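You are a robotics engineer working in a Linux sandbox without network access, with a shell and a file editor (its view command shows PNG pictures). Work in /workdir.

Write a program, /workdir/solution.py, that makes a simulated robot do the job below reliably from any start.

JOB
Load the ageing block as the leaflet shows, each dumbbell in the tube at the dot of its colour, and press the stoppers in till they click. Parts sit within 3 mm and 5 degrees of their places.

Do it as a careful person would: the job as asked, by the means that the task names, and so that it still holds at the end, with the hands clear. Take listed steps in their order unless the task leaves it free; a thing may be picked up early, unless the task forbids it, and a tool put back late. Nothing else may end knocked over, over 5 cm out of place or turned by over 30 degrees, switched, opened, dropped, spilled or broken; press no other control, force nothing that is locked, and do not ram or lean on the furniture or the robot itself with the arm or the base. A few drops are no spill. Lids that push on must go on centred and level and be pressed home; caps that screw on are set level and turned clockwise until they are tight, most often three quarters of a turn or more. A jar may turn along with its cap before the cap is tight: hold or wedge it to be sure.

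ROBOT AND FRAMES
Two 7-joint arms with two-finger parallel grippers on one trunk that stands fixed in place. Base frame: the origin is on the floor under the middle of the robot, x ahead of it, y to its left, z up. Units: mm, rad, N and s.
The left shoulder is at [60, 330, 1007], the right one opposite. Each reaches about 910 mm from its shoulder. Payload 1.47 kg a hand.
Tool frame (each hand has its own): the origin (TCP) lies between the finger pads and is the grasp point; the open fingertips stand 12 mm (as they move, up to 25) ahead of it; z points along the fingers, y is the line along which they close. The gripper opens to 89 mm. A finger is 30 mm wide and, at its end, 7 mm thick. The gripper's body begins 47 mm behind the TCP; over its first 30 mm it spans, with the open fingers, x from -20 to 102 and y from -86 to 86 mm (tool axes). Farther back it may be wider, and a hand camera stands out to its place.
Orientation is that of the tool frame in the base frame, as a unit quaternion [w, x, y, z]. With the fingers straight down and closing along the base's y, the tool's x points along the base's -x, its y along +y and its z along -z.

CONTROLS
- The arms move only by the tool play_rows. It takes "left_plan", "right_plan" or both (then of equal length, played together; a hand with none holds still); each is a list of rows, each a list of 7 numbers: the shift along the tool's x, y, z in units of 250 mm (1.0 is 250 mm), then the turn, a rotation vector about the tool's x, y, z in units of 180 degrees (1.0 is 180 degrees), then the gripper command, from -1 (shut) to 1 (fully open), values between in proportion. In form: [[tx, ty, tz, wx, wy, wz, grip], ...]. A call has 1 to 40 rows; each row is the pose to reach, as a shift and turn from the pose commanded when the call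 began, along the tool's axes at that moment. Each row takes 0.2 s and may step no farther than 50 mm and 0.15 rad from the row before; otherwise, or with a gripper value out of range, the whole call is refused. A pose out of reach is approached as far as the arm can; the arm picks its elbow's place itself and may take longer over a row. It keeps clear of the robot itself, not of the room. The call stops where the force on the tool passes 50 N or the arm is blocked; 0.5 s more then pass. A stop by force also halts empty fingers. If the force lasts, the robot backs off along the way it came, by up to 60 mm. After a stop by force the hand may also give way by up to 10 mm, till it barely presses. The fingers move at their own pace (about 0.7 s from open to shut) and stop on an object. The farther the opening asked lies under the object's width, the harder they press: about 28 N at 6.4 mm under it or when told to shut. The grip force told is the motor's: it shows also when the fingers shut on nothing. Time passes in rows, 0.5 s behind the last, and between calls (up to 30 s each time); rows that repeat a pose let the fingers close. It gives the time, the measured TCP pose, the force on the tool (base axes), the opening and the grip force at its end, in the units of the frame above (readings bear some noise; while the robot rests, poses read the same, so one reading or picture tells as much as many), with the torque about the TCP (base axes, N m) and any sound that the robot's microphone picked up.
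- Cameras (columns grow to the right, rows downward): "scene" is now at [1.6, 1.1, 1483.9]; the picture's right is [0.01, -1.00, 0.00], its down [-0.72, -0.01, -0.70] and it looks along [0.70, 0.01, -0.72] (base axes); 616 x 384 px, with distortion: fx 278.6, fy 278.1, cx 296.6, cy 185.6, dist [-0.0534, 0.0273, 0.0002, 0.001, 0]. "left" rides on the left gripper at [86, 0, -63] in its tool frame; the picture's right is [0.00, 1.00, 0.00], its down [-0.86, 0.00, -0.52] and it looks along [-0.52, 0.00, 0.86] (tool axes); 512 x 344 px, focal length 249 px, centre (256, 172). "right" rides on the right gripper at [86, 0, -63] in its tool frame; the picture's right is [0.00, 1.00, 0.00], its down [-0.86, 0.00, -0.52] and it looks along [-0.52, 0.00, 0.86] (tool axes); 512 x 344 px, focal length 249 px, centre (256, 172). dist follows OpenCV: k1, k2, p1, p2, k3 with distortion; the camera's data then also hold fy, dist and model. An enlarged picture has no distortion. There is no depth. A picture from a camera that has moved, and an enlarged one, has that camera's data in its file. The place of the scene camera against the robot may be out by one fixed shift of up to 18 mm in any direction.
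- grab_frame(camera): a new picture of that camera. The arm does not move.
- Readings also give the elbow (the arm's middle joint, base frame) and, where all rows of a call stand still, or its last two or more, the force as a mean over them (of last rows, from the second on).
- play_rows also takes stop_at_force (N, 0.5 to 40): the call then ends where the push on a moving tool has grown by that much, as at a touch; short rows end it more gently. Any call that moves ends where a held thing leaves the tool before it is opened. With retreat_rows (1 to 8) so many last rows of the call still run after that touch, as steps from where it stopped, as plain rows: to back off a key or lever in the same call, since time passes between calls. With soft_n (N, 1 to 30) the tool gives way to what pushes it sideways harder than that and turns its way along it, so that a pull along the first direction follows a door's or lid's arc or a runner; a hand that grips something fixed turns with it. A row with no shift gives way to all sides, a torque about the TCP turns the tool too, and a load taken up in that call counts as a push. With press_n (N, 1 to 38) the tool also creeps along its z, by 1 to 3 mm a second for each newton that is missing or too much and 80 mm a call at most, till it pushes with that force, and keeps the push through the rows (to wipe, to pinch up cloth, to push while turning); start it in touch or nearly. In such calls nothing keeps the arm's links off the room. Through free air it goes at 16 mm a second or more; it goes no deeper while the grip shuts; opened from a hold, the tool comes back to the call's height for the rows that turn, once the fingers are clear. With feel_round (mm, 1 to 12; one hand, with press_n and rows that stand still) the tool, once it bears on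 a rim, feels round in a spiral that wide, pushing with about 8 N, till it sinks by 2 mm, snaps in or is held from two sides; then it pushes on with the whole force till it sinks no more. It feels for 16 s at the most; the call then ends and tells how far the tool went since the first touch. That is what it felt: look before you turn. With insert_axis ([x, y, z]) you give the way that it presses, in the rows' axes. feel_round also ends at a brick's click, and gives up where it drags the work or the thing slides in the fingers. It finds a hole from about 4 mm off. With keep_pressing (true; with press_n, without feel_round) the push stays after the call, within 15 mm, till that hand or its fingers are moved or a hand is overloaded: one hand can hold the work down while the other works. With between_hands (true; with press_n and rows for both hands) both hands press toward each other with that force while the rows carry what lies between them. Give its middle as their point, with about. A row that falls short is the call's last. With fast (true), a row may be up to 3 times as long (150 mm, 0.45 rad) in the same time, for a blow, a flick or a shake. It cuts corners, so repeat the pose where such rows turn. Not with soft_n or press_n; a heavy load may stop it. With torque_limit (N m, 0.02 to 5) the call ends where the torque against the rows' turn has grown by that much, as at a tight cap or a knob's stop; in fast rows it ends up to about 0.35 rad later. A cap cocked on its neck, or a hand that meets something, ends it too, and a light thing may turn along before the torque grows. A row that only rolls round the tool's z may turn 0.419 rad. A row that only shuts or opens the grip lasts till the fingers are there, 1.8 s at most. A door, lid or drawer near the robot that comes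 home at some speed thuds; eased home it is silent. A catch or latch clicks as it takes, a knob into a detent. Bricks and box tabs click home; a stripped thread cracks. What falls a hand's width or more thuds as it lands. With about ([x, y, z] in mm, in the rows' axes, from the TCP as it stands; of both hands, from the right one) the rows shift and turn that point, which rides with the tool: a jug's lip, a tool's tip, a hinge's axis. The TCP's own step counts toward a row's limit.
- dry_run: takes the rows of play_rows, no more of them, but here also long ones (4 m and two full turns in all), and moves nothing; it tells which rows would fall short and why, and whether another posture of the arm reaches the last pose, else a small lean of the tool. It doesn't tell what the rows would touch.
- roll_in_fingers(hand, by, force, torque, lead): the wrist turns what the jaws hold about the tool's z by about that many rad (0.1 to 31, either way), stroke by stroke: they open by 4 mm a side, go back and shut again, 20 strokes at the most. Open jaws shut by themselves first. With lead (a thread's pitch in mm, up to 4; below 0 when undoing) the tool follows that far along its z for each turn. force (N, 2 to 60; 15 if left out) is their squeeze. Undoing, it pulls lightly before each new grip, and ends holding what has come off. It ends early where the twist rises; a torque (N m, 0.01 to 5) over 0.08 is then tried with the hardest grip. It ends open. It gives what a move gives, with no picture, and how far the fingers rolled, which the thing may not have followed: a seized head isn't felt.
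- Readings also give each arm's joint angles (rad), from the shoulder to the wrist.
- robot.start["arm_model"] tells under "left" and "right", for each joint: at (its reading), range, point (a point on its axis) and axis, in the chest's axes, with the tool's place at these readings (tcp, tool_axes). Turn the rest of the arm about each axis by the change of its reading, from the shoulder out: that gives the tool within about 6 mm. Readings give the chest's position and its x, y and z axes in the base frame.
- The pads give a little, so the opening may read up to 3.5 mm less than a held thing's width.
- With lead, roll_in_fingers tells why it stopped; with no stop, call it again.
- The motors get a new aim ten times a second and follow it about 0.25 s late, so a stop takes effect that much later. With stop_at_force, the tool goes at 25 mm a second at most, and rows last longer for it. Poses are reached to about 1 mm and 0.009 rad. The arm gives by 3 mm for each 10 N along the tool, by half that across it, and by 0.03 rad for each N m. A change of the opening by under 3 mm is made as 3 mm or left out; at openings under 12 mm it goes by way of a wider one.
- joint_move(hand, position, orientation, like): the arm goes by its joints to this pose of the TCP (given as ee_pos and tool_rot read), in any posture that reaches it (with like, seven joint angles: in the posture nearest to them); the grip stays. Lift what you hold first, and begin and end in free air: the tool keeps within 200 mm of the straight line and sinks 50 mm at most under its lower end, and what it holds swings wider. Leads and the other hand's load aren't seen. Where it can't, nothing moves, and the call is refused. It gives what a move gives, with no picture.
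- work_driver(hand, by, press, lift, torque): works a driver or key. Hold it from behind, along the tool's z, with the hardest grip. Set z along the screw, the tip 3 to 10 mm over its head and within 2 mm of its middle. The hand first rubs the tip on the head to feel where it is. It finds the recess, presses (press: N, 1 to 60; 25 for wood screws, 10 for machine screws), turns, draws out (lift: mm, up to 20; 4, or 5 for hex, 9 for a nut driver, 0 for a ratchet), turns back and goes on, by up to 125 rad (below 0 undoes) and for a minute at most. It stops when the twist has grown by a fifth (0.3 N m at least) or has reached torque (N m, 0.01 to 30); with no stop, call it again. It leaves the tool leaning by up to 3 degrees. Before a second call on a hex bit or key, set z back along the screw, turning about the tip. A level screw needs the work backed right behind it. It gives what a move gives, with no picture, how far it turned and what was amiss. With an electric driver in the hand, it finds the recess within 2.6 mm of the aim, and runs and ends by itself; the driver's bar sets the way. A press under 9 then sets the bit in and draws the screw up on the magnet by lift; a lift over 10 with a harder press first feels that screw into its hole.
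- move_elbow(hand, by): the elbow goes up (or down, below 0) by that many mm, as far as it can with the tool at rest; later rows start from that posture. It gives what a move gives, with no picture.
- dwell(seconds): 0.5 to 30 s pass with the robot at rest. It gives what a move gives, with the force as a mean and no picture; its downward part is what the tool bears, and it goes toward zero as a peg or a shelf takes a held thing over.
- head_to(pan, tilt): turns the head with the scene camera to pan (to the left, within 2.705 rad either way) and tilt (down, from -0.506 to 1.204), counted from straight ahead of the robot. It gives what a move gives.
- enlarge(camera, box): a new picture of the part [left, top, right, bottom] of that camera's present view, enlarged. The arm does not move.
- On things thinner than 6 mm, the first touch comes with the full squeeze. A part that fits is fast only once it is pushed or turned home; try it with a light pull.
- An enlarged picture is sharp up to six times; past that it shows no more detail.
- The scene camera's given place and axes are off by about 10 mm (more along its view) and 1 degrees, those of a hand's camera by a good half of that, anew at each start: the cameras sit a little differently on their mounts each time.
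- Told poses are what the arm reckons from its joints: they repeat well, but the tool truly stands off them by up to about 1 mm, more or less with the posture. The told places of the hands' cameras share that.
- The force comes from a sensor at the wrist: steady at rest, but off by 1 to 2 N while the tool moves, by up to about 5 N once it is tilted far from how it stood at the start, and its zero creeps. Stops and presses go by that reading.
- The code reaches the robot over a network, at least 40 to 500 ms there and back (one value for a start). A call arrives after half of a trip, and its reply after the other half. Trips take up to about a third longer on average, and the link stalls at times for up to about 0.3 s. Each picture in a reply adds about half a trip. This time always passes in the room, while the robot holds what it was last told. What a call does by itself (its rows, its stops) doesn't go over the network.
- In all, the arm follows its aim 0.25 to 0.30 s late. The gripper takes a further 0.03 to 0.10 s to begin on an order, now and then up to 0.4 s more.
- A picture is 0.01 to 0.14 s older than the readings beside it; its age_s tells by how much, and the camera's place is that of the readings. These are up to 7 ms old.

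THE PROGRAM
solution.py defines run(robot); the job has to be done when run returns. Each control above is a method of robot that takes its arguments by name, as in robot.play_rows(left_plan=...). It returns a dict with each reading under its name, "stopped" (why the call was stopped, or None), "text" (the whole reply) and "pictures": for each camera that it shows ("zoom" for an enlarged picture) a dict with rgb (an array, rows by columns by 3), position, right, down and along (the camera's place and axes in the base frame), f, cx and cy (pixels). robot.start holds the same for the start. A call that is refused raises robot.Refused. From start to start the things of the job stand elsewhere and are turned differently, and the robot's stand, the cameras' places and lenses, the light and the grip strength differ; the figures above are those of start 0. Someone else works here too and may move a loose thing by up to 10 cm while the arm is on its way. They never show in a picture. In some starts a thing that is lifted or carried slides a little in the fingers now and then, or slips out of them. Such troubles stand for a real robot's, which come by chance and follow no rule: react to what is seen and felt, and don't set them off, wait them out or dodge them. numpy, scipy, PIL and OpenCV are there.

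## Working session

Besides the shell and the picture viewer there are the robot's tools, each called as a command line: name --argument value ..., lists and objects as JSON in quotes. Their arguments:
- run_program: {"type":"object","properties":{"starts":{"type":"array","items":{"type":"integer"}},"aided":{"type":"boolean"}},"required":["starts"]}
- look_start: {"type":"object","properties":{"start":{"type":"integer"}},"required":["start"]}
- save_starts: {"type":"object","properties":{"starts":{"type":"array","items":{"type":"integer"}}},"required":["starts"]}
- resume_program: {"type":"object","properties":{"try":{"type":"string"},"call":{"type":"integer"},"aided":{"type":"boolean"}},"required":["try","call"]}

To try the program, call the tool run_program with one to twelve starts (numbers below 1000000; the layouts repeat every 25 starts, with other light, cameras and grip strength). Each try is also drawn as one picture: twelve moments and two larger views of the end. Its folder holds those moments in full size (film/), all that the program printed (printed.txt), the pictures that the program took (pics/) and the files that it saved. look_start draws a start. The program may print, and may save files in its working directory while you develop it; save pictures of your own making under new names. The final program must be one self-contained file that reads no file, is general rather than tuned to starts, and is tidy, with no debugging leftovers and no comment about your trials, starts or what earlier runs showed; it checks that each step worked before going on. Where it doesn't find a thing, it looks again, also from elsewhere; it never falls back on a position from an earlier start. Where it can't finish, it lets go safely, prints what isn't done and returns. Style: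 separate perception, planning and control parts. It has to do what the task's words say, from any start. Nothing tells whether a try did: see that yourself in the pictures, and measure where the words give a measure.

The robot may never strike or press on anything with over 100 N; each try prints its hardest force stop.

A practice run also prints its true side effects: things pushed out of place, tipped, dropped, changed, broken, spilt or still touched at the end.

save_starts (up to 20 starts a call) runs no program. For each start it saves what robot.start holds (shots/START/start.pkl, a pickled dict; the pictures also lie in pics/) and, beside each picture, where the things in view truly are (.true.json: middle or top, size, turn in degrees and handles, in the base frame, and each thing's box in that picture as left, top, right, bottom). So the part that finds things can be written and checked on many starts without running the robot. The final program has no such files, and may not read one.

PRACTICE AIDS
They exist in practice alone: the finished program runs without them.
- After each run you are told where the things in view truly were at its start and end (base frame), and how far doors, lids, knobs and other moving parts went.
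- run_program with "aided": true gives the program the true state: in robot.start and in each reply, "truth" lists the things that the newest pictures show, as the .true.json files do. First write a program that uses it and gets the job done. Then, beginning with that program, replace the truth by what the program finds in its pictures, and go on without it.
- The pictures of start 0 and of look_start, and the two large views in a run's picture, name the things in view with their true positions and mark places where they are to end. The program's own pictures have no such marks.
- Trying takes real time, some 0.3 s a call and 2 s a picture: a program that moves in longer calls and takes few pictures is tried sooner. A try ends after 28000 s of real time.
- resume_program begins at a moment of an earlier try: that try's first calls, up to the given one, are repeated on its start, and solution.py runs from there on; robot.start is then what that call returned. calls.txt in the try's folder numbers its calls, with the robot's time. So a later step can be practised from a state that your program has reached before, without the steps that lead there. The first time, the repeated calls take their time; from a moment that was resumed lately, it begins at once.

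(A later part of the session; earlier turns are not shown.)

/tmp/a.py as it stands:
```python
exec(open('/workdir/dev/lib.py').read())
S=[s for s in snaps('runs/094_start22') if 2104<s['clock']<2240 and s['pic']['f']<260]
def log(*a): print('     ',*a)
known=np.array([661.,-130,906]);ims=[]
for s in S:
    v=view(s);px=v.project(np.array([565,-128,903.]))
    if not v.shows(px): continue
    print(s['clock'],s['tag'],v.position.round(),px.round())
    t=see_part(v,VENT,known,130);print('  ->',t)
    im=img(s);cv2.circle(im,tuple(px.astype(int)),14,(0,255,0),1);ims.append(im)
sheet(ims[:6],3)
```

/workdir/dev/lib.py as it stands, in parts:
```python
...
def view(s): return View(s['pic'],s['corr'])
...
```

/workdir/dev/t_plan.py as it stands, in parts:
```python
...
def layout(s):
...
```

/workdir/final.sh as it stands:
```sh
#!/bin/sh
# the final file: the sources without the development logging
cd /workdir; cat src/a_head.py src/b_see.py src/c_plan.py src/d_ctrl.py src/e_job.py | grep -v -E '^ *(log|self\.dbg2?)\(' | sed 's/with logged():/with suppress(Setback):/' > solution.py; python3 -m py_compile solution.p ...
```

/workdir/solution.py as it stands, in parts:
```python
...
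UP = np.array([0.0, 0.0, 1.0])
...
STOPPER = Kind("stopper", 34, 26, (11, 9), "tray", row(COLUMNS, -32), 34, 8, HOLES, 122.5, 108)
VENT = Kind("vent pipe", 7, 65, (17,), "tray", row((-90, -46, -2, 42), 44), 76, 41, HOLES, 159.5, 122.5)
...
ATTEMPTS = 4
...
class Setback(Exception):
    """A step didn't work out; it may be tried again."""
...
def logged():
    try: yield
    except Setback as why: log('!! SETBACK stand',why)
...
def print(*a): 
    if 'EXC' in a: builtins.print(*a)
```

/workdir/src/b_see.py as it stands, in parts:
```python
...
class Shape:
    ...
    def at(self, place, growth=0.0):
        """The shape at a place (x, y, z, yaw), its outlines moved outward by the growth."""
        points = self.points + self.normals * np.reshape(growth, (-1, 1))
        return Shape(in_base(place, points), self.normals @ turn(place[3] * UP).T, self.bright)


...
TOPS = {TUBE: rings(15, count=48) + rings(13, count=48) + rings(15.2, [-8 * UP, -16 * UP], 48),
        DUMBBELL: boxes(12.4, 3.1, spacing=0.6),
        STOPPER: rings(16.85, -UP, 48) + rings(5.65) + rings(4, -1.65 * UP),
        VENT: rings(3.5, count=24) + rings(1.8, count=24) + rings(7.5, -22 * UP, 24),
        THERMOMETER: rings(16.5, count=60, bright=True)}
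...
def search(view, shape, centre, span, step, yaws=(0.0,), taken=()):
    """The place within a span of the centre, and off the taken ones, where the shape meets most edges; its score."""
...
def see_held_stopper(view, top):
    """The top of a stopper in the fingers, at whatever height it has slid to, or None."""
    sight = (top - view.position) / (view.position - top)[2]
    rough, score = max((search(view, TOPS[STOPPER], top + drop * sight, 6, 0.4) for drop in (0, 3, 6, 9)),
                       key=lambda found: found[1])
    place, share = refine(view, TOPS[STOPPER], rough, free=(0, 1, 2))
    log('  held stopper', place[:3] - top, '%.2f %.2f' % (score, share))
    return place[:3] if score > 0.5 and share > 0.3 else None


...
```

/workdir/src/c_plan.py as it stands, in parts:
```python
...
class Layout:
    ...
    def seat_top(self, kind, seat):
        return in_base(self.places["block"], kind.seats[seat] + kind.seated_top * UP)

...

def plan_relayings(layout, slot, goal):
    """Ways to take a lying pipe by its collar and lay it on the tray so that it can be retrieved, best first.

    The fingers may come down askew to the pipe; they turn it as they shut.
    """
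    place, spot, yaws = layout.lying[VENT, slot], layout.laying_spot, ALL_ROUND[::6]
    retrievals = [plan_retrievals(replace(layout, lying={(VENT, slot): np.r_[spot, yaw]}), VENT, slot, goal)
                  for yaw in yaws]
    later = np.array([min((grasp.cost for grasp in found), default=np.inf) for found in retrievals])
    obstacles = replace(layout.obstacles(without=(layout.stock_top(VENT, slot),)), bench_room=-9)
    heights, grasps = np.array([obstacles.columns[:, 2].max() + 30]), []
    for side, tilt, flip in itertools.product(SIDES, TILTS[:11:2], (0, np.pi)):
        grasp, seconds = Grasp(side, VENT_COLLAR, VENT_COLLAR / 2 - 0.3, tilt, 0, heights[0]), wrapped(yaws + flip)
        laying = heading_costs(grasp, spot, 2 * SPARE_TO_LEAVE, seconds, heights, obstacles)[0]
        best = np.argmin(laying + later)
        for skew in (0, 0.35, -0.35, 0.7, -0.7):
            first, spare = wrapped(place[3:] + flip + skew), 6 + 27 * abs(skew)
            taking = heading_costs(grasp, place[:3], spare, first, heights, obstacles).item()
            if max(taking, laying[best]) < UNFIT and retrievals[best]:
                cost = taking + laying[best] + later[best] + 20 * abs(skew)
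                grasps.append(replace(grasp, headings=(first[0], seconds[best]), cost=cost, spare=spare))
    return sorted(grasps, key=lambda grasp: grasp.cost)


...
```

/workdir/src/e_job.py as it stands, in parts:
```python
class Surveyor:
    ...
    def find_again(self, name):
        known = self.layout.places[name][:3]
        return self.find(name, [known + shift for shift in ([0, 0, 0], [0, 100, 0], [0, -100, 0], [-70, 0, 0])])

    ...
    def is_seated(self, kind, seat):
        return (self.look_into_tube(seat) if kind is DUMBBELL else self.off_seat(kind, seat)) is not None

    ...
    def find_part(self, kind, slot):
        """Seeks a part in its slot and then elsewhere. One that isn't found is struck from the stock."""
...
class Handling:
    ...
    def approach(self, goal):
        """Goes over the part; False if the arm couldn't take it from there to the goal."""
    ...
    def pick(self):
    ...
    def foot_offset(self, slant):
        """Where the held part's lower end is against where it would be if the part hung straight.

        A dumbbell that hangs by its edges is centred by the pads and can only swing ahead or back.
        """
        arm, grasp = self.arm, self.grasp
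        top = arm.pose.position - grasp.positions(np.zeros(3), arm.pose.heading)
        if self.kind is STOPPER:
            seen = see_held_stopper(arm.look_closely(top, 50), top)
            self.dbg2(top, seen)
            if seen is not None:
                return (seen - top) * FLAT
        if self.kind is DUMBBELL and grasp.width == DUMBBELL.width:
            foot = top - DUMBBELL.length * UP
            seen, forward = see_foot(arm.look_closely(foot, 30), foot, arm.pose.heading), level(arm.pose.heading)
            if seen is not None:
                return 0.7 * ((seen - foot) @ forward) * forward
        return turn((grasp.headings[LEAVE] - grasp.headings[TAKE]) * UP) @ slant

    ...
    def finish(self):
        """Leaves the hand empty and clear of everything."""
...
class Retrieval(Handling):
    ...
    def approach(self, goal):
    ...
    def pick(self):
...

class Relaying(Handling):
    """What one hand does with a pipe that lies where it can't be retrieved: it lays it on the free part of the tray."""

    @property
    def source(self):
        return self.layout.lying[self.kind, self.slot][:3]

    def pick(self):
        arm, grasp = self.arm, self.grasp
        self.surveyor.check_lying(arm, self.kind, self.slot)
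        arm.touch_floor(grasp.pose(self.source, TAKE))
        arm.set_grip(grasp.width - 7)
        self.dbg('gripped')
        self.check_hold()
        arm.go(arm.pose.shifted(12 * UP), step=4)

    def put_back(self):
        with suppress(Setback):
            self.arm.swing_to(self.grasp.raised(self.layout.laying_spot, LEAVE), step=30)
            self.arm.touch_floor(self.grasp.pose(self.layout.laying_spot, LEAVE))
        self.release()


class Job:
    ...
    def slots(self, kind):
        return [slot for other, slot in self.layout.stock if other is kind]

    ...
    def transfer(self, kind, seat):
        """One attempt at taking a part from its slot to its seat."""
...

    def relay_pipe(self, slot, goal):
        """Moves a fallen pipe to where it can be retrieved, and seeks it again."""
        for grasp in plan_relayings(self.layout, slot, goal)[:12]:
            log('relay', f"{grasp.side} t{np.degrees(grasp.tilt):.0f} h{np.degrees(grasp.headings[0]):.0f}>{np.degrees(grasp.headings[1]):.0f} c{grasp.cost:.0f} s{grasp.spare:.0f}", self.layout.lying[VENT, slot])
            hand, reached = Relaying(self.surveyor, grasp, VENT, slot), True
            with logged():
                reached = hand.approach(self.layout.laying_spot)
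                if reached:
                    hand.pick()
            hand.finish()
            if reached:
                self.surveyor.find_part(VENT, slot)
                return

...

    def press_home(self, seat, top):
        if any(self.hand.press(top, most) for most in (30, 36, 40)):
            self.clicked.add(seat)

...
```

```bash
cd /workdir && python3 - <<'EOF'
def sub(f,a,b):
    s=open(f).read();assert s.count(a)==1,(f,a,s.count(a));open(f,'w').write(s.replace(a,b))
s=open('src/e_job.py').read();i=s.index('    def relay_pipe');j=s.index('    def press_home')
s=s[:i]+'''    def relocate_pipe(self, slot, goal):
        """Moves a fallen pipe to where it can be retrieved."""
        for grasp in plan_relocations(self.layout, slot, goal)[:12]:
            log('relocate', f"{grasp.side} t{np.degrees(grasp.tilt):.0f} h{np.degrees(grasp.headings[0]):.0f}>{np.degrees(grasp.headings[1]):.0f} c{grasp.cost:.0f} s{grasp.spare:.0f}", self.layout.lying[VENT, slot])
            hand = Relocation(self.surveyor, grasp, VENT, slot)
            try:
                if hand.approach(self.layout.laying_spot):
                    hand.pick()
                    return
            finally:
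                hand.finish()

    def recover(self, kind, seat):
        """After a setback: tells whether the part is in its seat after all, and else prepares the next attempt."""
        self.surveyor.find_again("block")
        fallen = [slot for slot in self.slots(kind) if (kind, slot) in self.layout.lying]
        if self.hand:
            if self.surveyor.is_seated(kind, seat):
                return True
            self.surveyor.find_part(kind, self.hand.slot)
        elif kind is VENT and fallen:
            with logged():
                self.relocate_pipe(fallen[0], self.layout.seat_top(kind, seat))
            self.surveyor.find_part(kind, fallen[0])
        return False

    def load(self, kind, seat):
        """Brings one part into its seat; after a setback it looks at how things stand and tries again."""
        self.tried = []
        for _ in range(ATTEMPTS + 2):
            self.hand = None
            try:
                self.transfer(kind, seat)
                break
            except Setback as why:
                log('!! SETBACK', kind.name, seat, why)
                print(f"Setback with {kind.name} {seat + 1}: {why}. Looking again.")
            if self.recover(kind, seat):
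                break
        else:
            raise Setback("all attempts failed")
        del self.layout.stock[kind, self.hand.slot]
        self.layout.loaded.add((kind, seat))

'''+s[j:]
s=s.replace('class Relaying(','class Relocation(').replace("it lays it on the free part of the tray.","it lays it down on the tray.")
open('src/e_job.py','w').write(s)
sub('src/c_plan.py','def plan_relayings(','def plan_relocations(')
sub('src/b_see.py','''    sight = (top - view.position) / (view.position - top)[2]
    rough, score = max((search(view, TOPS[STOPPER], top + drop * sight, 6, 0.4) for drop in (0, 3, 6, 9)),''','''    rough, score = max((search(view, TOPS[STOPPER], top - drop * UP, 6, 0.4) for drop in (0, 3, 6, 9)),''')
sub('src/e_job.py','''        A dumbbell that hangs by its edges is centred by the pads and can only swing ahead or back.
''','''        A stopper that came down off centre would rock the tube and topple the dumbbell, so it is looked at.
        A dumbbell that hangs by its edges is centred by the pads and can only swing ahead or back.
''')
EOF
sed -i 's/plan_relayings/plan_relocations/' dev/t_rel.py; ./final.sh; awk 'length>120' solution.py; python3 -m pyflakes solution.py 2>&1 | head; grep -n -E "log\(|dbg|logged" solution.py; wc -l solution.py; diff /tmp/final_v2.py solution.py; python3 /tmp/a.py >/dev/null 2>&1
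```

```text
python3.13: No module named pyflakes
153:        self.tones = np.log(self.rgb + 20)
344:        tones = np.log(np.array(colours) + 10)
1625 solution.py
126c126,127
< AXIS_WHEN_LYING = {DUMBBELL: 1.5, VENT: 7.5}
---
> VENT_COLLAR = 15.0
> AXIS_WHEN_LYING = {DUMBBELL: DUMBBELL_THICKNESS / 2, VENT: VENT_COLLAR / 2}
161a163,167
>     @property
>     def tool_position(self):
>         """Where the TCP is, going by the camera's told place."""
>         return self.told.point(-MOUNT.position @ MOUNT.axes)
> 
266c272
<         STOPPER: rings(17, -UP, 48) + rings(5.65) + rings(4, -1.65 * UP),
---
>         STOPPER: rings(16.85, -UP, 48) + rings(5.65) + rings(4, -1.65 * UP),
370a377,384
> def see_held_stopper(view, top):
>     """The top of a stopper in the fingers, at whatever height it has slid to, or None."""
>     rough, score = max((search(view, TOPS[STOPPER], top - drop * UP, 6, 0.4) for drop in (0, 3, 6, 9)),
>                        key=lambda found: found[1])
>     place, share = refine(view, TOPS[STOPPER], rough, free=(0, 1, 2))
>     return place[:3] if score > 0.5 and share > 0.3 else None
> 
> 
529a544,548
>     @property
>     def laying_spot(self):
>         """Where a pipe's middle is when it lies on the tray in place of the stoppers."""
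>         return in_base(self.places["tray"], STOPPER.slots.mean(0) + (BOARD_TOP + AXIS_WHEN_LYING[VENT]) * UP)
> 
550c569
<     `inset` is how far level fingers reach past the part's axis.
---
>     `inset` is how far level fingers reach past the part's axis, `spare` how much wider they open to take it.
560a580
>     spare: float = SPARE_TO_TAKE
663a684,707
> def plan_relocations(layout, slot, goal):
>     """Ways to take a lying pipe by its collar and lay it on the tray so that it can be retrieved, best first.
> 
>     The fingers may come down askew to the pipe; they turn it as they shut.
>     """
>     place, spot, yaws = layout.lying[VENT, slot], layout.laying_spot, ALL_ROUND[::6]
>     retrievals = [plan_retrievals(replace(layout, lying={(VENT, slot): np.r_[spot, yaw]}), VENT, slot, goal)
>                   for yaw in yaws]
>     later = np.array([min((grasp.cost for grasp in found), default=np.inf) for found in retrievals])
>     obstacles = replace(layout.obstacles(without=(layout.stock_top(VENT, slot),)), bench_room=-9)
>     heights, grasps = np.array([obstacles.columns[:, 2].max() + 30]), []
>     for side, tilt, flip in itertools.product(SIDES, TILTS[:11:2], (0, np.pi)):
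>         grasp, seconds = Grasp(side, VENT_COLLAR, VENT_COLLAR / 2 - 0.3, tilt, 0, heights[0]), wrapped(yaws + flip)
>         laying = heading_costs(grasp, spot, 2 * SPARE_TO_LEAVE, seconds, heights, obstacles)[0]
>         best = np.argmin(laying + later)
>         for skew in (0, 0.35, -0.35, 0.7, -0.7):
>             first, spare = wrapped(place[3:] + flip + skew), 6 + 27 * abs(skew)
>             taking = heading_costs(grasp, place[:3], spare, first, heights, obstacles).item()
>             if max(taking, laying[best]) < UNFIT and retrievals[best]:
>                 cost = taking + laying[best] + later[best] + 20 * abs(skew)
>                 grasps.append(replace(grasp, headings=(first[0], seconds[best]), cost=cost, spare=spare))
>     return sorted(grasps, key=lambda grasp: grasp.cost)
> 
> 
752c796
<         self.correction = np.zeros(6)
---
>         self.correction, self.stand_off = np.zeros(6), np.zeros(3)
818a863,870
>     def touch_floor(self, pose):
>         """Sinks to a pose, or as near to it as leaves the fingertips all but resting on what lies under them."""
>         self.go(pose.shifted(12 * UP), step=5, stop_at_force=5)
>         self.settle(pose.shifted(12 * UP))
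>         if self.feel_down(pose.shifted(-3 * UP), 3) > 5:
>             raise Setback("the fingers met something")
>         self.go(self.pose.shifted(0.3 * UP))
> 
871a924,927
>     def view_of(self, picture):
>         """The camera's told places stand off the hand's by a fixed shift; views are brought in line with the hand."""
>         return View({**picture, "position": picture["position"] - self.stand_off}, self.correction)
> 
873c929
<         return View(self.robot.grab_frame(camera=self.side)["pictures"][self.side], self.correction)
---
>         return self.view_of(self.robot.grab_frame(camera=self.side)["pictures"][self.side])
881c937
<         return View(reply["pictures"]["zoom"], self.correction)
---
>         return self.view_of(reply["pictures"]["zoom"])
937c993
<             arm, block, views, places = self.use(side), self.layout.places["block"], [], []
---
>             arm, block, views, places, stand_offs = self.use(side), self.layout.places["block"], [], [], []
946a1003
>                     stand_offs.append(view.tool_position - arm.pose.position)
951,952c1008,1010
<                     arm.correction, self.layout.places["block"] = correction, block
<                     return block[2]
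---
>                     arm.correction, arm.stand_off = correction, np.median(stand_offs, 0)
>                     self.layout.places["block"] = block - np.r_[arm.stand_off, 0]
>                     return self.layout.bench
1043c1101
<         elif not (self.find_lying if kind in SILHOUETTES else self.find_standing)(kind, slot):
---
>         elif not (kind in SILHOUETTES and self.find_lying(kind, slot) or self.find_standing(kind, slot)):
1047c1105
<         """Seeks a part that can stand free all round its slot, on its board and on the bench."""
---
>         """Seeks a part that stands free all round its slot, on its board and on the bench."""
1056,1057c1114
<                 on_board = self.layout.floor_at(top) > self.layout.bench
<                 height = self.layout.bench + (kind.stock_top if on_board else kind.length)
---
>                 height = self.layout.floor_at(top) + kind.length
1082a1140,1144
>     def check_lying(self, arm, kind, slot):
>         arm.rest_force()
>         if not self.locate_lying(arm, kind, slot, self.layout.lying[kind, slot]):
>             raise Setback("it isn't where it lay")
> 
1118c1180
<         arm.grip = grasp.width + SPARE_TO_TAKE
---
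>         arm.grip = grasp.width + grasp.spare
1140a1203
>         A stopper that came down off centre would rock the tube and topple the dumbbell, so it is looked at.
1143a1207,1211
>         top = arm.pose.position - grasp.positions(np.zeros(3), arm.pose.heading)
>         if self.kind is STOPPER:
>             seen = see_held_stopper(arm.look_closely(top, 50), top)
>             if seen is not None:
>                 return (seen - top) * FLAT
1145c1213
<             foot = arm.pose.position - grasp.positions(DUMBBELL.length * UP, arm.pose.heading)
---
>             foot = top - DUMBBELL.length * UP
1298,1299c1366
<     def touch_floor(self):
<         """Sinks till the fingertips all but rest on what the part lies on."""
---
>     def descend(self):
1302,1306c1369,1370
<         self.arm.go(low, pose.shifted(12 * UP), step=5, stop_at_force=5)
<         self.arm.settle(pose.shifted(12 * UP))
<         if self.arm.feel_down(pose.shifted(-3 * UP), 3) > 5:
<             raise Setback("the fingers met something")
<         self.arm.go(self.arm.pose.shifted(0.3 * UP))
---
>         self.arm.go(low, step=5, stop_at_force=5)
>         self.arm.touch_floor(pose)
1311,1313c1375
<         arm.rest_force()
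<         if not self.surveyor.locate_lying(arm, self.kind, self.slot, self.layout.lying[self.kind, self.slot]):
<             raise Setback("it isn't where it lay")
---
>         self.surveyor.check_lying(arm, self.kind, self.slot)
1315c1377
<         self.touch_floor()
---
>         self.descend()
1328c1390
<             self.touch_floor()
---
>             self.descend()
1340a1403,1424
> class Relocation(Handling):
>     """What one hand does with a pipe that lies where it can't be retrieved: it lays it down on the tray."""
> 
>     @property
>     def source(self):
>         return self.layout.lying[self.kind, self.slot][:3]
> 
>     def pick(self):
>         arm, grasp = self.arm, self.grasp
>         self.surveyor.check_lying(arm, self.kind, self.slot)
>         arm.touch_floor(grasp.pose(self.source, TAKE))
>         arm.set_grip(grasp.width - 7)
>         self.check_hold()
>         arm.go(arm.pose.shifted(12 * UP), step=4)
> 
>     def put_back(self):
>         with suppress(Setback):
>             self.arm.swing_to(self.grasp.raised(self.layout.laying_spot, LEAVE), step=30)
>             self.arm.touch_floor(self.grasp.pose(self.layout.laying_spot, LEAVE))
>         self.release()
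> 
> 
1395a1480,1504
>     def relocate_pipe(self, slot, goal):
>         """Moves a fallen pipe to where it can be retrieved."""
>         for grasp in plan_relocations(self.layout, slot, goal)[:12]:
>             hand = Relocation(self.surveyor, grasp, VENT, slot)
>             try:
>                 if hand.approach(self.layout.laying_spot):
>                     hand.pick()
>                     return
>             finally:
>                 hand.finish()
> 
>     def recover(self, kind, seat):
>         """After a setback: tells whether the part is in its seat after all, and else prepares the next attempt."""
>         self.surveyor.find_again("block")
>         fallen = [slot for slot in self.slots(kind) if (kind, slot) in self.layout.lying]
>         if self.hand:
>             if self.surveyor.is_seated(kind, seat):
>                 return True
>             self.surveyor.find_part(kind, self.hand.slot)
>         elif kind is VENT and fallen:
>             with suppress(Setback):
>                 self.relocate_pipe(fallen[0], self.layout.seat_top(kind, seat))
>             self.surveyor.find_part(kind, fallen[0])
>         return False
> 
1399c1508
<         for _ in range(ATTEMPTS):
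---
>         for _ in range(ATTEMPTS + 2):
1406,1407c1515
<             self.surveyor.find_again("block")
<             if self.hand and self.surveyor.is_seated(kind, seat):
---
>             if self.recover(kind, seat):
1409,1410d1516
<             if self.hand:
<                 self.surveyor.find_part(kind, self.hand.slot)
```

```bash
cd /workdir && ./final.sh && wc -l solution.py && md5sum solution.py && python -c "import ast;ast.parse(open('solution.py').read());print('ok')" && python -m pyflakes solution.py 2>/dev/null; ls runs | tail -3
```

```text
1625 solution.py
4ff061e606261714bcfb2a1873852f18  solution.py
ok
093_start21
093_start22
094_start22
```

run_program --starts '[200,201,202,203,204]'

```text
start 200: the program ran to its end; ended at 1712 s after 1083 calls; force stops 0; side effects: none; picture: runs/095_start200/film.png
truly, at the start (base frame, mm): ageing block middle [656.0, 165.0, 855.0], turned -18.0 degrees; ageing tube middle [717.0, 454.0, 888.0], turned -95.0 degrees; small dumbbell middle [629.0, 354.0, 875.0], turned -95.0 degrees; vent pipe middle [657.0, -41.0, 873.0], turned -78.0 degrees; ageing tube middle [713.0, 401.0, 888.0], turned -95.0 degrees; small dumbbell middle [639.0, 461.0, 875.0], turned -95.0 degrees; vent pipe middle [667.0, -84.0, 873.0], turned -78.0 degrees; ageing tube middle [708.0, 347.0, 888.0], turned -95.0 degrees; small dumbbell middle [625.0, 300.0, 875.0], turned -95.0 degrees; vent pipe middle [676.0, -127.0, 873.0], turned -78.0 degrees; ageing tube middle [703.0, 293.0, 888.0], turned -95.0 degrees; small dumbbell middle [634.0, 407.0, 875.0], turned -95.0 degrees; vent pipe middle [685.0, -170.0, 873.0], turned -78.0 degrees; dial thermometer middle [695.0, -214.0, 875.0], turned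 -78.0 degrees; stopper middle [585.0, -66.0, 851.0], turned -78.0 degrees; stopper middle [596.0, -119.0, 851.0], turned -78.0 degrees
truly, at the end (base frame, mm): ageing block middle [656.0, 165.0, 855.0], turned -18.0 degrees; ageing tube middle [566.0, 203.0, 888.0], turned -108.0 degrees; small dumbbell middle [564.0, 203.0, 879.0], turned -15.0 degrees; vent pipe middle [708.0, 157.0, 956.0], turned -67.0 degrees; ageing tube middle [613.0, 187.0, 888.0], turned -100.0 degrees; vent pipe middle [660.0, 172.0, 956.0], turned -67.0 degrees; ageing tube middle [661.0, 173.0, 888.0], turned -100.0 degrees; vent pipe middle [612.0, 187.0, 956.0], turned -64.0 degrees; ageing tube middle [708.0, 157.0, 888.0], turned -105.0 degrees; small dumbbell middle [707.0, 157.0, 879.0], turned 163.0 degrees; vent pipe middle [566.0, 202.0, 956.0], turned -100.0 degrees; dial thermometer middle [757.0, 141.0, 875.0], turned -23.0 degrees; stopper middle [661.0, 173.0, 939.0], turned -63.0 degrees; stopper middle [708.0, 157.0, 939.0], turned -58.0 degrees; stopper middle [613.0, 187.0, 939.0], turned -53.0 degrees; stopper middle [566.0, 203.0, 939.0], turned -53.0 degrees
The block is loaded.

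start 201: the program ran to its end; ended at 1603 s after 1059 calls; force stops 0; side effects: none; picture: runs/095_start201/film.png
truly, at the start (base frame, mm): ageing block middle [658.0, 159.0, 855.0], turned 161.0 degrees; ageing tube middle [651.0, 483.0, 888.0], turned -90.0 degrees; small dumbbell middle [571.0, 375.0, 875.0], turned -90.0 degrees; vent pipe middle [680.0, -67.0, 873.0], turned -70.0 degrees; ageing tube middle [650.0, 429.0, 888.0], turned -90.0 degrees; small dumbbell middle [572.0, 483.0, 875.0], turned -90.0 degrees; vent pipe middle [695.0, -108.0, 873.0], turned -70.0 degrees; ageing tube middle [650.0, 375.0, 888.0], turned -90.0 degrees; small dumbbell middle [571.0, 321.0, 875.0], turned -90.0 degrees; vent pipe middle [710.0, -149.0, 873.0], turned -70.0 degrees; ageing tube middle [650.0, 321.0, 888.0], turned -90.0 degrees; small dumbbell middle [571.0, 429.0, 875.0], turned -90.0 degrees; vent pipe middle [725.0, -191.0, 873.0], turned -70.0 degrees; dial thermometer middle [740.0, -233.0, 875.0], turned -70.0 degrees; stopper middle [612.0, -101.0, 851.0], turned -70.0 degrees; stopper middle [630.0, -152.0, 851.0], turned -70.0 degrees
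truly, at the end (base frame, mm): ageing block middle [658.0, 159.0, 855.0], turned 161.0 degrees; ageing tube middle [607.0, 169.0, 888.0], turned -110.0 degrees; vent pipe middle [748.0, 119.0, 956.0], turned -64.0 degrees; ageing tube middle [654.0, 152.0, 888.0], turned -105.0 degrees; vent pipe middle [701.0, 136.0, 956.0], turned -62.0 degrees; ageing tube middle [701.0, 136.0, 888.0], turned -105.0 degrees; vent pipe middle [654.0, 152.0, 956.0], turned -56.0 degrees; ageing tube middle [748.0, 118.0, 888.0], turned -110.0 degrees; vent pipe middle [607.0, 169.0, 956.0], turned -45.0 degrees; dial thermometer middle [558.0, 185.0, 874.0], turned -71.0 degrees; stopper middle [701.0, 136.0, 939.0], turned -56.0 degrees; stopper middle [748.0, 118.0, 939.0], turned -57.0 degrees; stopper middle [654.0, 152.0, 939.0], turned -56.0 degrees; stopper middle [607.0, 169.0, 939.0], turned -59.0 degrees; parts board middle [606.0, 402.0, 845.0], turned -90.0 degrees
The block is loaded.

start 202: the program ran to its end; ended at 1478 s after 955 calls; force stops 0; side effects: none; picture: runs/095_start202/film.png
truly, at the start (base frame, mm): ageing block middle [600.0, 51.0, 855.0], turned -28.0 degrees; ageing tube middle [659.0, 415.0, 888.0], turned -83.0 degrees; small dumbbell middle [593.0, 299.0, 875.0], turned -83.0 degrees; vent pipe middle [702.0, -122.0, 873.0], turned -92.0 degrees; ageing tube middle [665.0, 362.0, 888.0], turned -83.0 degrees; vent pipe middle [701.0, -166.0, 873.0], turned -92.0 degrees; ageing tube middle [671.0, 308.0, 888.0], turned -83.0 degrees; small dumbbell middle [599.0, 245.0, 875.0], turned -83.0 degrees; vent pipe middle [700.0, -210.0, 873.0], turned -92.0 degrees; ageing tube middle [678.0, 254.0, 888.0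], turned -83.0 degrees; small dumbbell middle [587.0, 353.0, 875.0], turned -83.0 degrees; vent pipe middle [698.0, -254.0, 873.0], turned -92.0 degrees; dial thermometer middle [697.0, -299.0, 875.0], turned -92.0 degrees; stopper middle [626.0, -128.0, 851.0], turned -92.0 degrees; stopper middle [624.0, -182.0, 851.0], turned -92.0 degrees; stopper middle [623.0, -236.0, 851.0], turned -92.0 degrees
truly, at the end (base frame, mm): ageing block middle [600.0, 51.0, 855.0], turned -28.0 degrees; small dumbbell middle [518.0, 104.0, 879.0], turned -28.0 degrees; vent pipe middle [649.0, 34.0, 956.0], turned -78.0 degrees; ageing tube middle [605.0, 57.0, 888.0], turned -108.0 degrees; vent pipe middle [605.0, 58.0, 956.0], turned -78.0 degrees; ageing tube middle [561.0, 81.0, 888.0], turned -99.0 degrees; vent pipe middle [561.0, 81.0, 956.0], turned -72.0 degrees; ageing tube middle [649.0, 34.0, 888.0], turned -79.0 degrees; small dumbbell middle [650.0, 34.0, 879.0], turned -27.0 degrees; dial thermometer middle [695.0, 10.0, 875.0], turned -26.0 degrees; stopper middle [649.0, 34.0, 939.0], turned -92.0 degrees; stopper middle [561.0, 81.0, 939.0], turned -81.0 degrees; stopper middle [605.0, 57.0, 939.0], turned -76.0 degrees; stopper middle [517.0, 104.0, 939.0], turned -92.0 degrees; parts board middle [625.0, 330.0, 845.0], turned -83.0 degrees; parts board middle [655.0, -210.0, 850.0], turned -92.0 degrees
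truly, parts that move: third island drawer slides from 0 (shut) to 360 (open) mm: 0 at the start, 0 to 0 on the way, 0 at the end; fourth island drawer slides from 0 (shut) to 360 (open) mm: 0 at the start, 0 to 0 on the way, 0 at the end
The block is loaded.

start 203: the program ran to its end; ended at 1941 s after 1161 calls; force stops 0; side effects: none; picture: runs/095_start203/film.png
truly, at the start (base frame, mm): ageing block middle [661.0, 46.0, 855.0], turned 158.0 degrees; ageing tube middle [697.0, 413.0, 888.0], turned -95.0 degrees; small dumbbell middle [608.0, 312.0, 875.0], turned -95.0 degrees; vent pipe middle [736.0, -94.0, 873.0], turned -87.0 degrees; ageing tube middle [692.0, 359.0, 888.0], turned -95.0 degrees; small dumbbell middle [618.0, 420.0, 875.0], turned -95.0 degrees; vent pipe middle [738.0, -138.0, 873.0], turned -87.0 degrees; ageing tube middle [687.0, 305.0, 888.0], turned -95.0 degrees; small dumbbell middle [603.0, 259.0, 875.0], turned -95.0 degrees; vent pipe middle [740.0, -182.0, 873.0], turned -87.0 degrees; ageing tube middle [682.0, 251.0, 888.0], turned -95.0 degrees; small dumbbell middle [613.0, 366.0, 875.0], turned -95.0 degrees; vent pipe middle [743.0, -226.0, 873.0], turned -87.0 degrees; dial thermometer middle [745.0, -271.0, 875.0], turned -87.0 degrees; stopper middle [660.0, -107.0, 851.0], turned -87.0 degrees; stopper middle [663.0, -161.0, 851.0], turned -87.0 degrees
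truly, at the end (base frame, mm): ageing block middle [661.0, 46.0, 855.0], turned 158.0 degrees; ageing tube middle [610.0, 58.0, 888.0], turned -118.0 degrees; vent pipe middle [749.0, 1.0, 956.0], turned -80.0 degrees; ageing tube middle [655.0, 39.0, 888.0], turned -112.0 degrees; vent pipe middle [702.0, 21.0, 956.0], turned -81.0 degrees; ageing tube middle [702.0, 21.0, 888.0], turned -110.0 degrees; vent pipe middle [656.0, 39.0, 956.0], turned -72.0 degrees; ageing tube middle [748.0, 1.0, 888.0], turned -112.0 degrees; small dumbbell middle [609.0, 59.0, 879.0], turned 156.0 degrees; vent pipe middle [610.0, 58.0, 956.0], turned -103.0 degrees; dial thermometer middle [563.0, 77.0, 875.0], turned -87.0 degrees; stopper middle [702.0, 21.0, 939.0], turned -81.0 degrees; stopper middle [748.0, 1.0, 939.0], turned -67.0 degrees; stopper middle [655.0, 39.0, 939.0], turned -76.0 degrees; stopper middle [610.0, 58.0, 939.0], turned -82.0 degrees; parts board middle [645.0, 336.0, 845.0], turned -95.0 degrees
The block is loaded.

start 204: the program ran to its end; ended at 1852 s after 1086 calls; force stops 0; side effects: none; picture: runs/095_start204/film.png
truly, at the start (base frame, mm): ageing block middle [664.0, -54.0, 855.0], turned -58.0 degrees; ageing tube middle [744.0, 328.0, 888.0], turned -108.0 degrees; small dumbbell middle [635.0, 251.0, 875.0], turned -108.0 degrees; vent pipe middle [645.0, -255.0, 873.0], turned -75.0 degrees; ageing tube middle [727.0, 277.0, 888.0], turned -108.0 degrees; small dumbbell middle [669.0, 353.0, 875.0], turned -108.0 degrees; vent pipe middle [657.0, -298.0, 873.0], turned -75.0 degrees; ageing tube middle [710.0, 226.0, 888.0], turned -108.0 degrees; small dumbbell middle [618.0, 199.0, 875.0],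 turned -108.0 degrees; vent pipe middle [668.0, -340.0, 873.0], turned -75.0 degrees; ageing tube middle [692.0, 175.0, 888.0], turned -108.0 degrees; small dumbbell middle [652.0, 302.0, 875.0], turned -108.0 degrees; vent pipe middle [679.0, -383.0, 873.0], turned -75.0 degrees; dial thermometer middle [690.0, -426.0, 875.0], turned -75.0 degrees; stopper middle [574.0, -283.0, 851.0], turned -75.0 degrees; stopper middle [588.0, -335.0, 851.0], turned -75.0 degrees
truly, at the end (base frame, mm): ageing block middle [664.0, -54.0, 855.0], turned -58.0 degrees; ageing tube middle [618.0, 33.0, 888.0], turned -133.0 degrees; small dumbbell middle [617.0, 34.0, 879.0], turned -57.0 degrees; vent pipe middle [698.0, -93.0, 956.0], turned -59.0 degrees; ageing tube middle [644.0, -9.0, 888.0], turned -125.0 degrees; small dumbbell middle [645.0, -8.0, 879.0], turned -59.0 degrees; vent pipe middle [671.0, -51.0, 956.0], turned -58.0 degrees; ageing tube middle [671.0, -51.0, 888.0], turned -124.0 degrees; small dumbbell middle [675.0, -48.0, 879.0], turned -58.0 degrees; vent pipe middle [644.0, -9.0, 956.0], turned -54.0 degrees; ageing tube middle [698.0, -93.0, 888.0], turned -117.0 degrees; small dumbbell middle [702.0, -90.0, 879.0], turned 122.0 degrees; vent pipe middle [618.0, 33.0, 956.0], turned -97.0 degrees; dial thermometer middle [725.0, -136.0, 875.0], turned -4.0 degrees; stopper middle [698.0, -93.0, 939.0], turned -65.0 degrees; stopper middle [618.0, 33.0, 939.0], turned -25.0 degrees
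The block is loaded.
```

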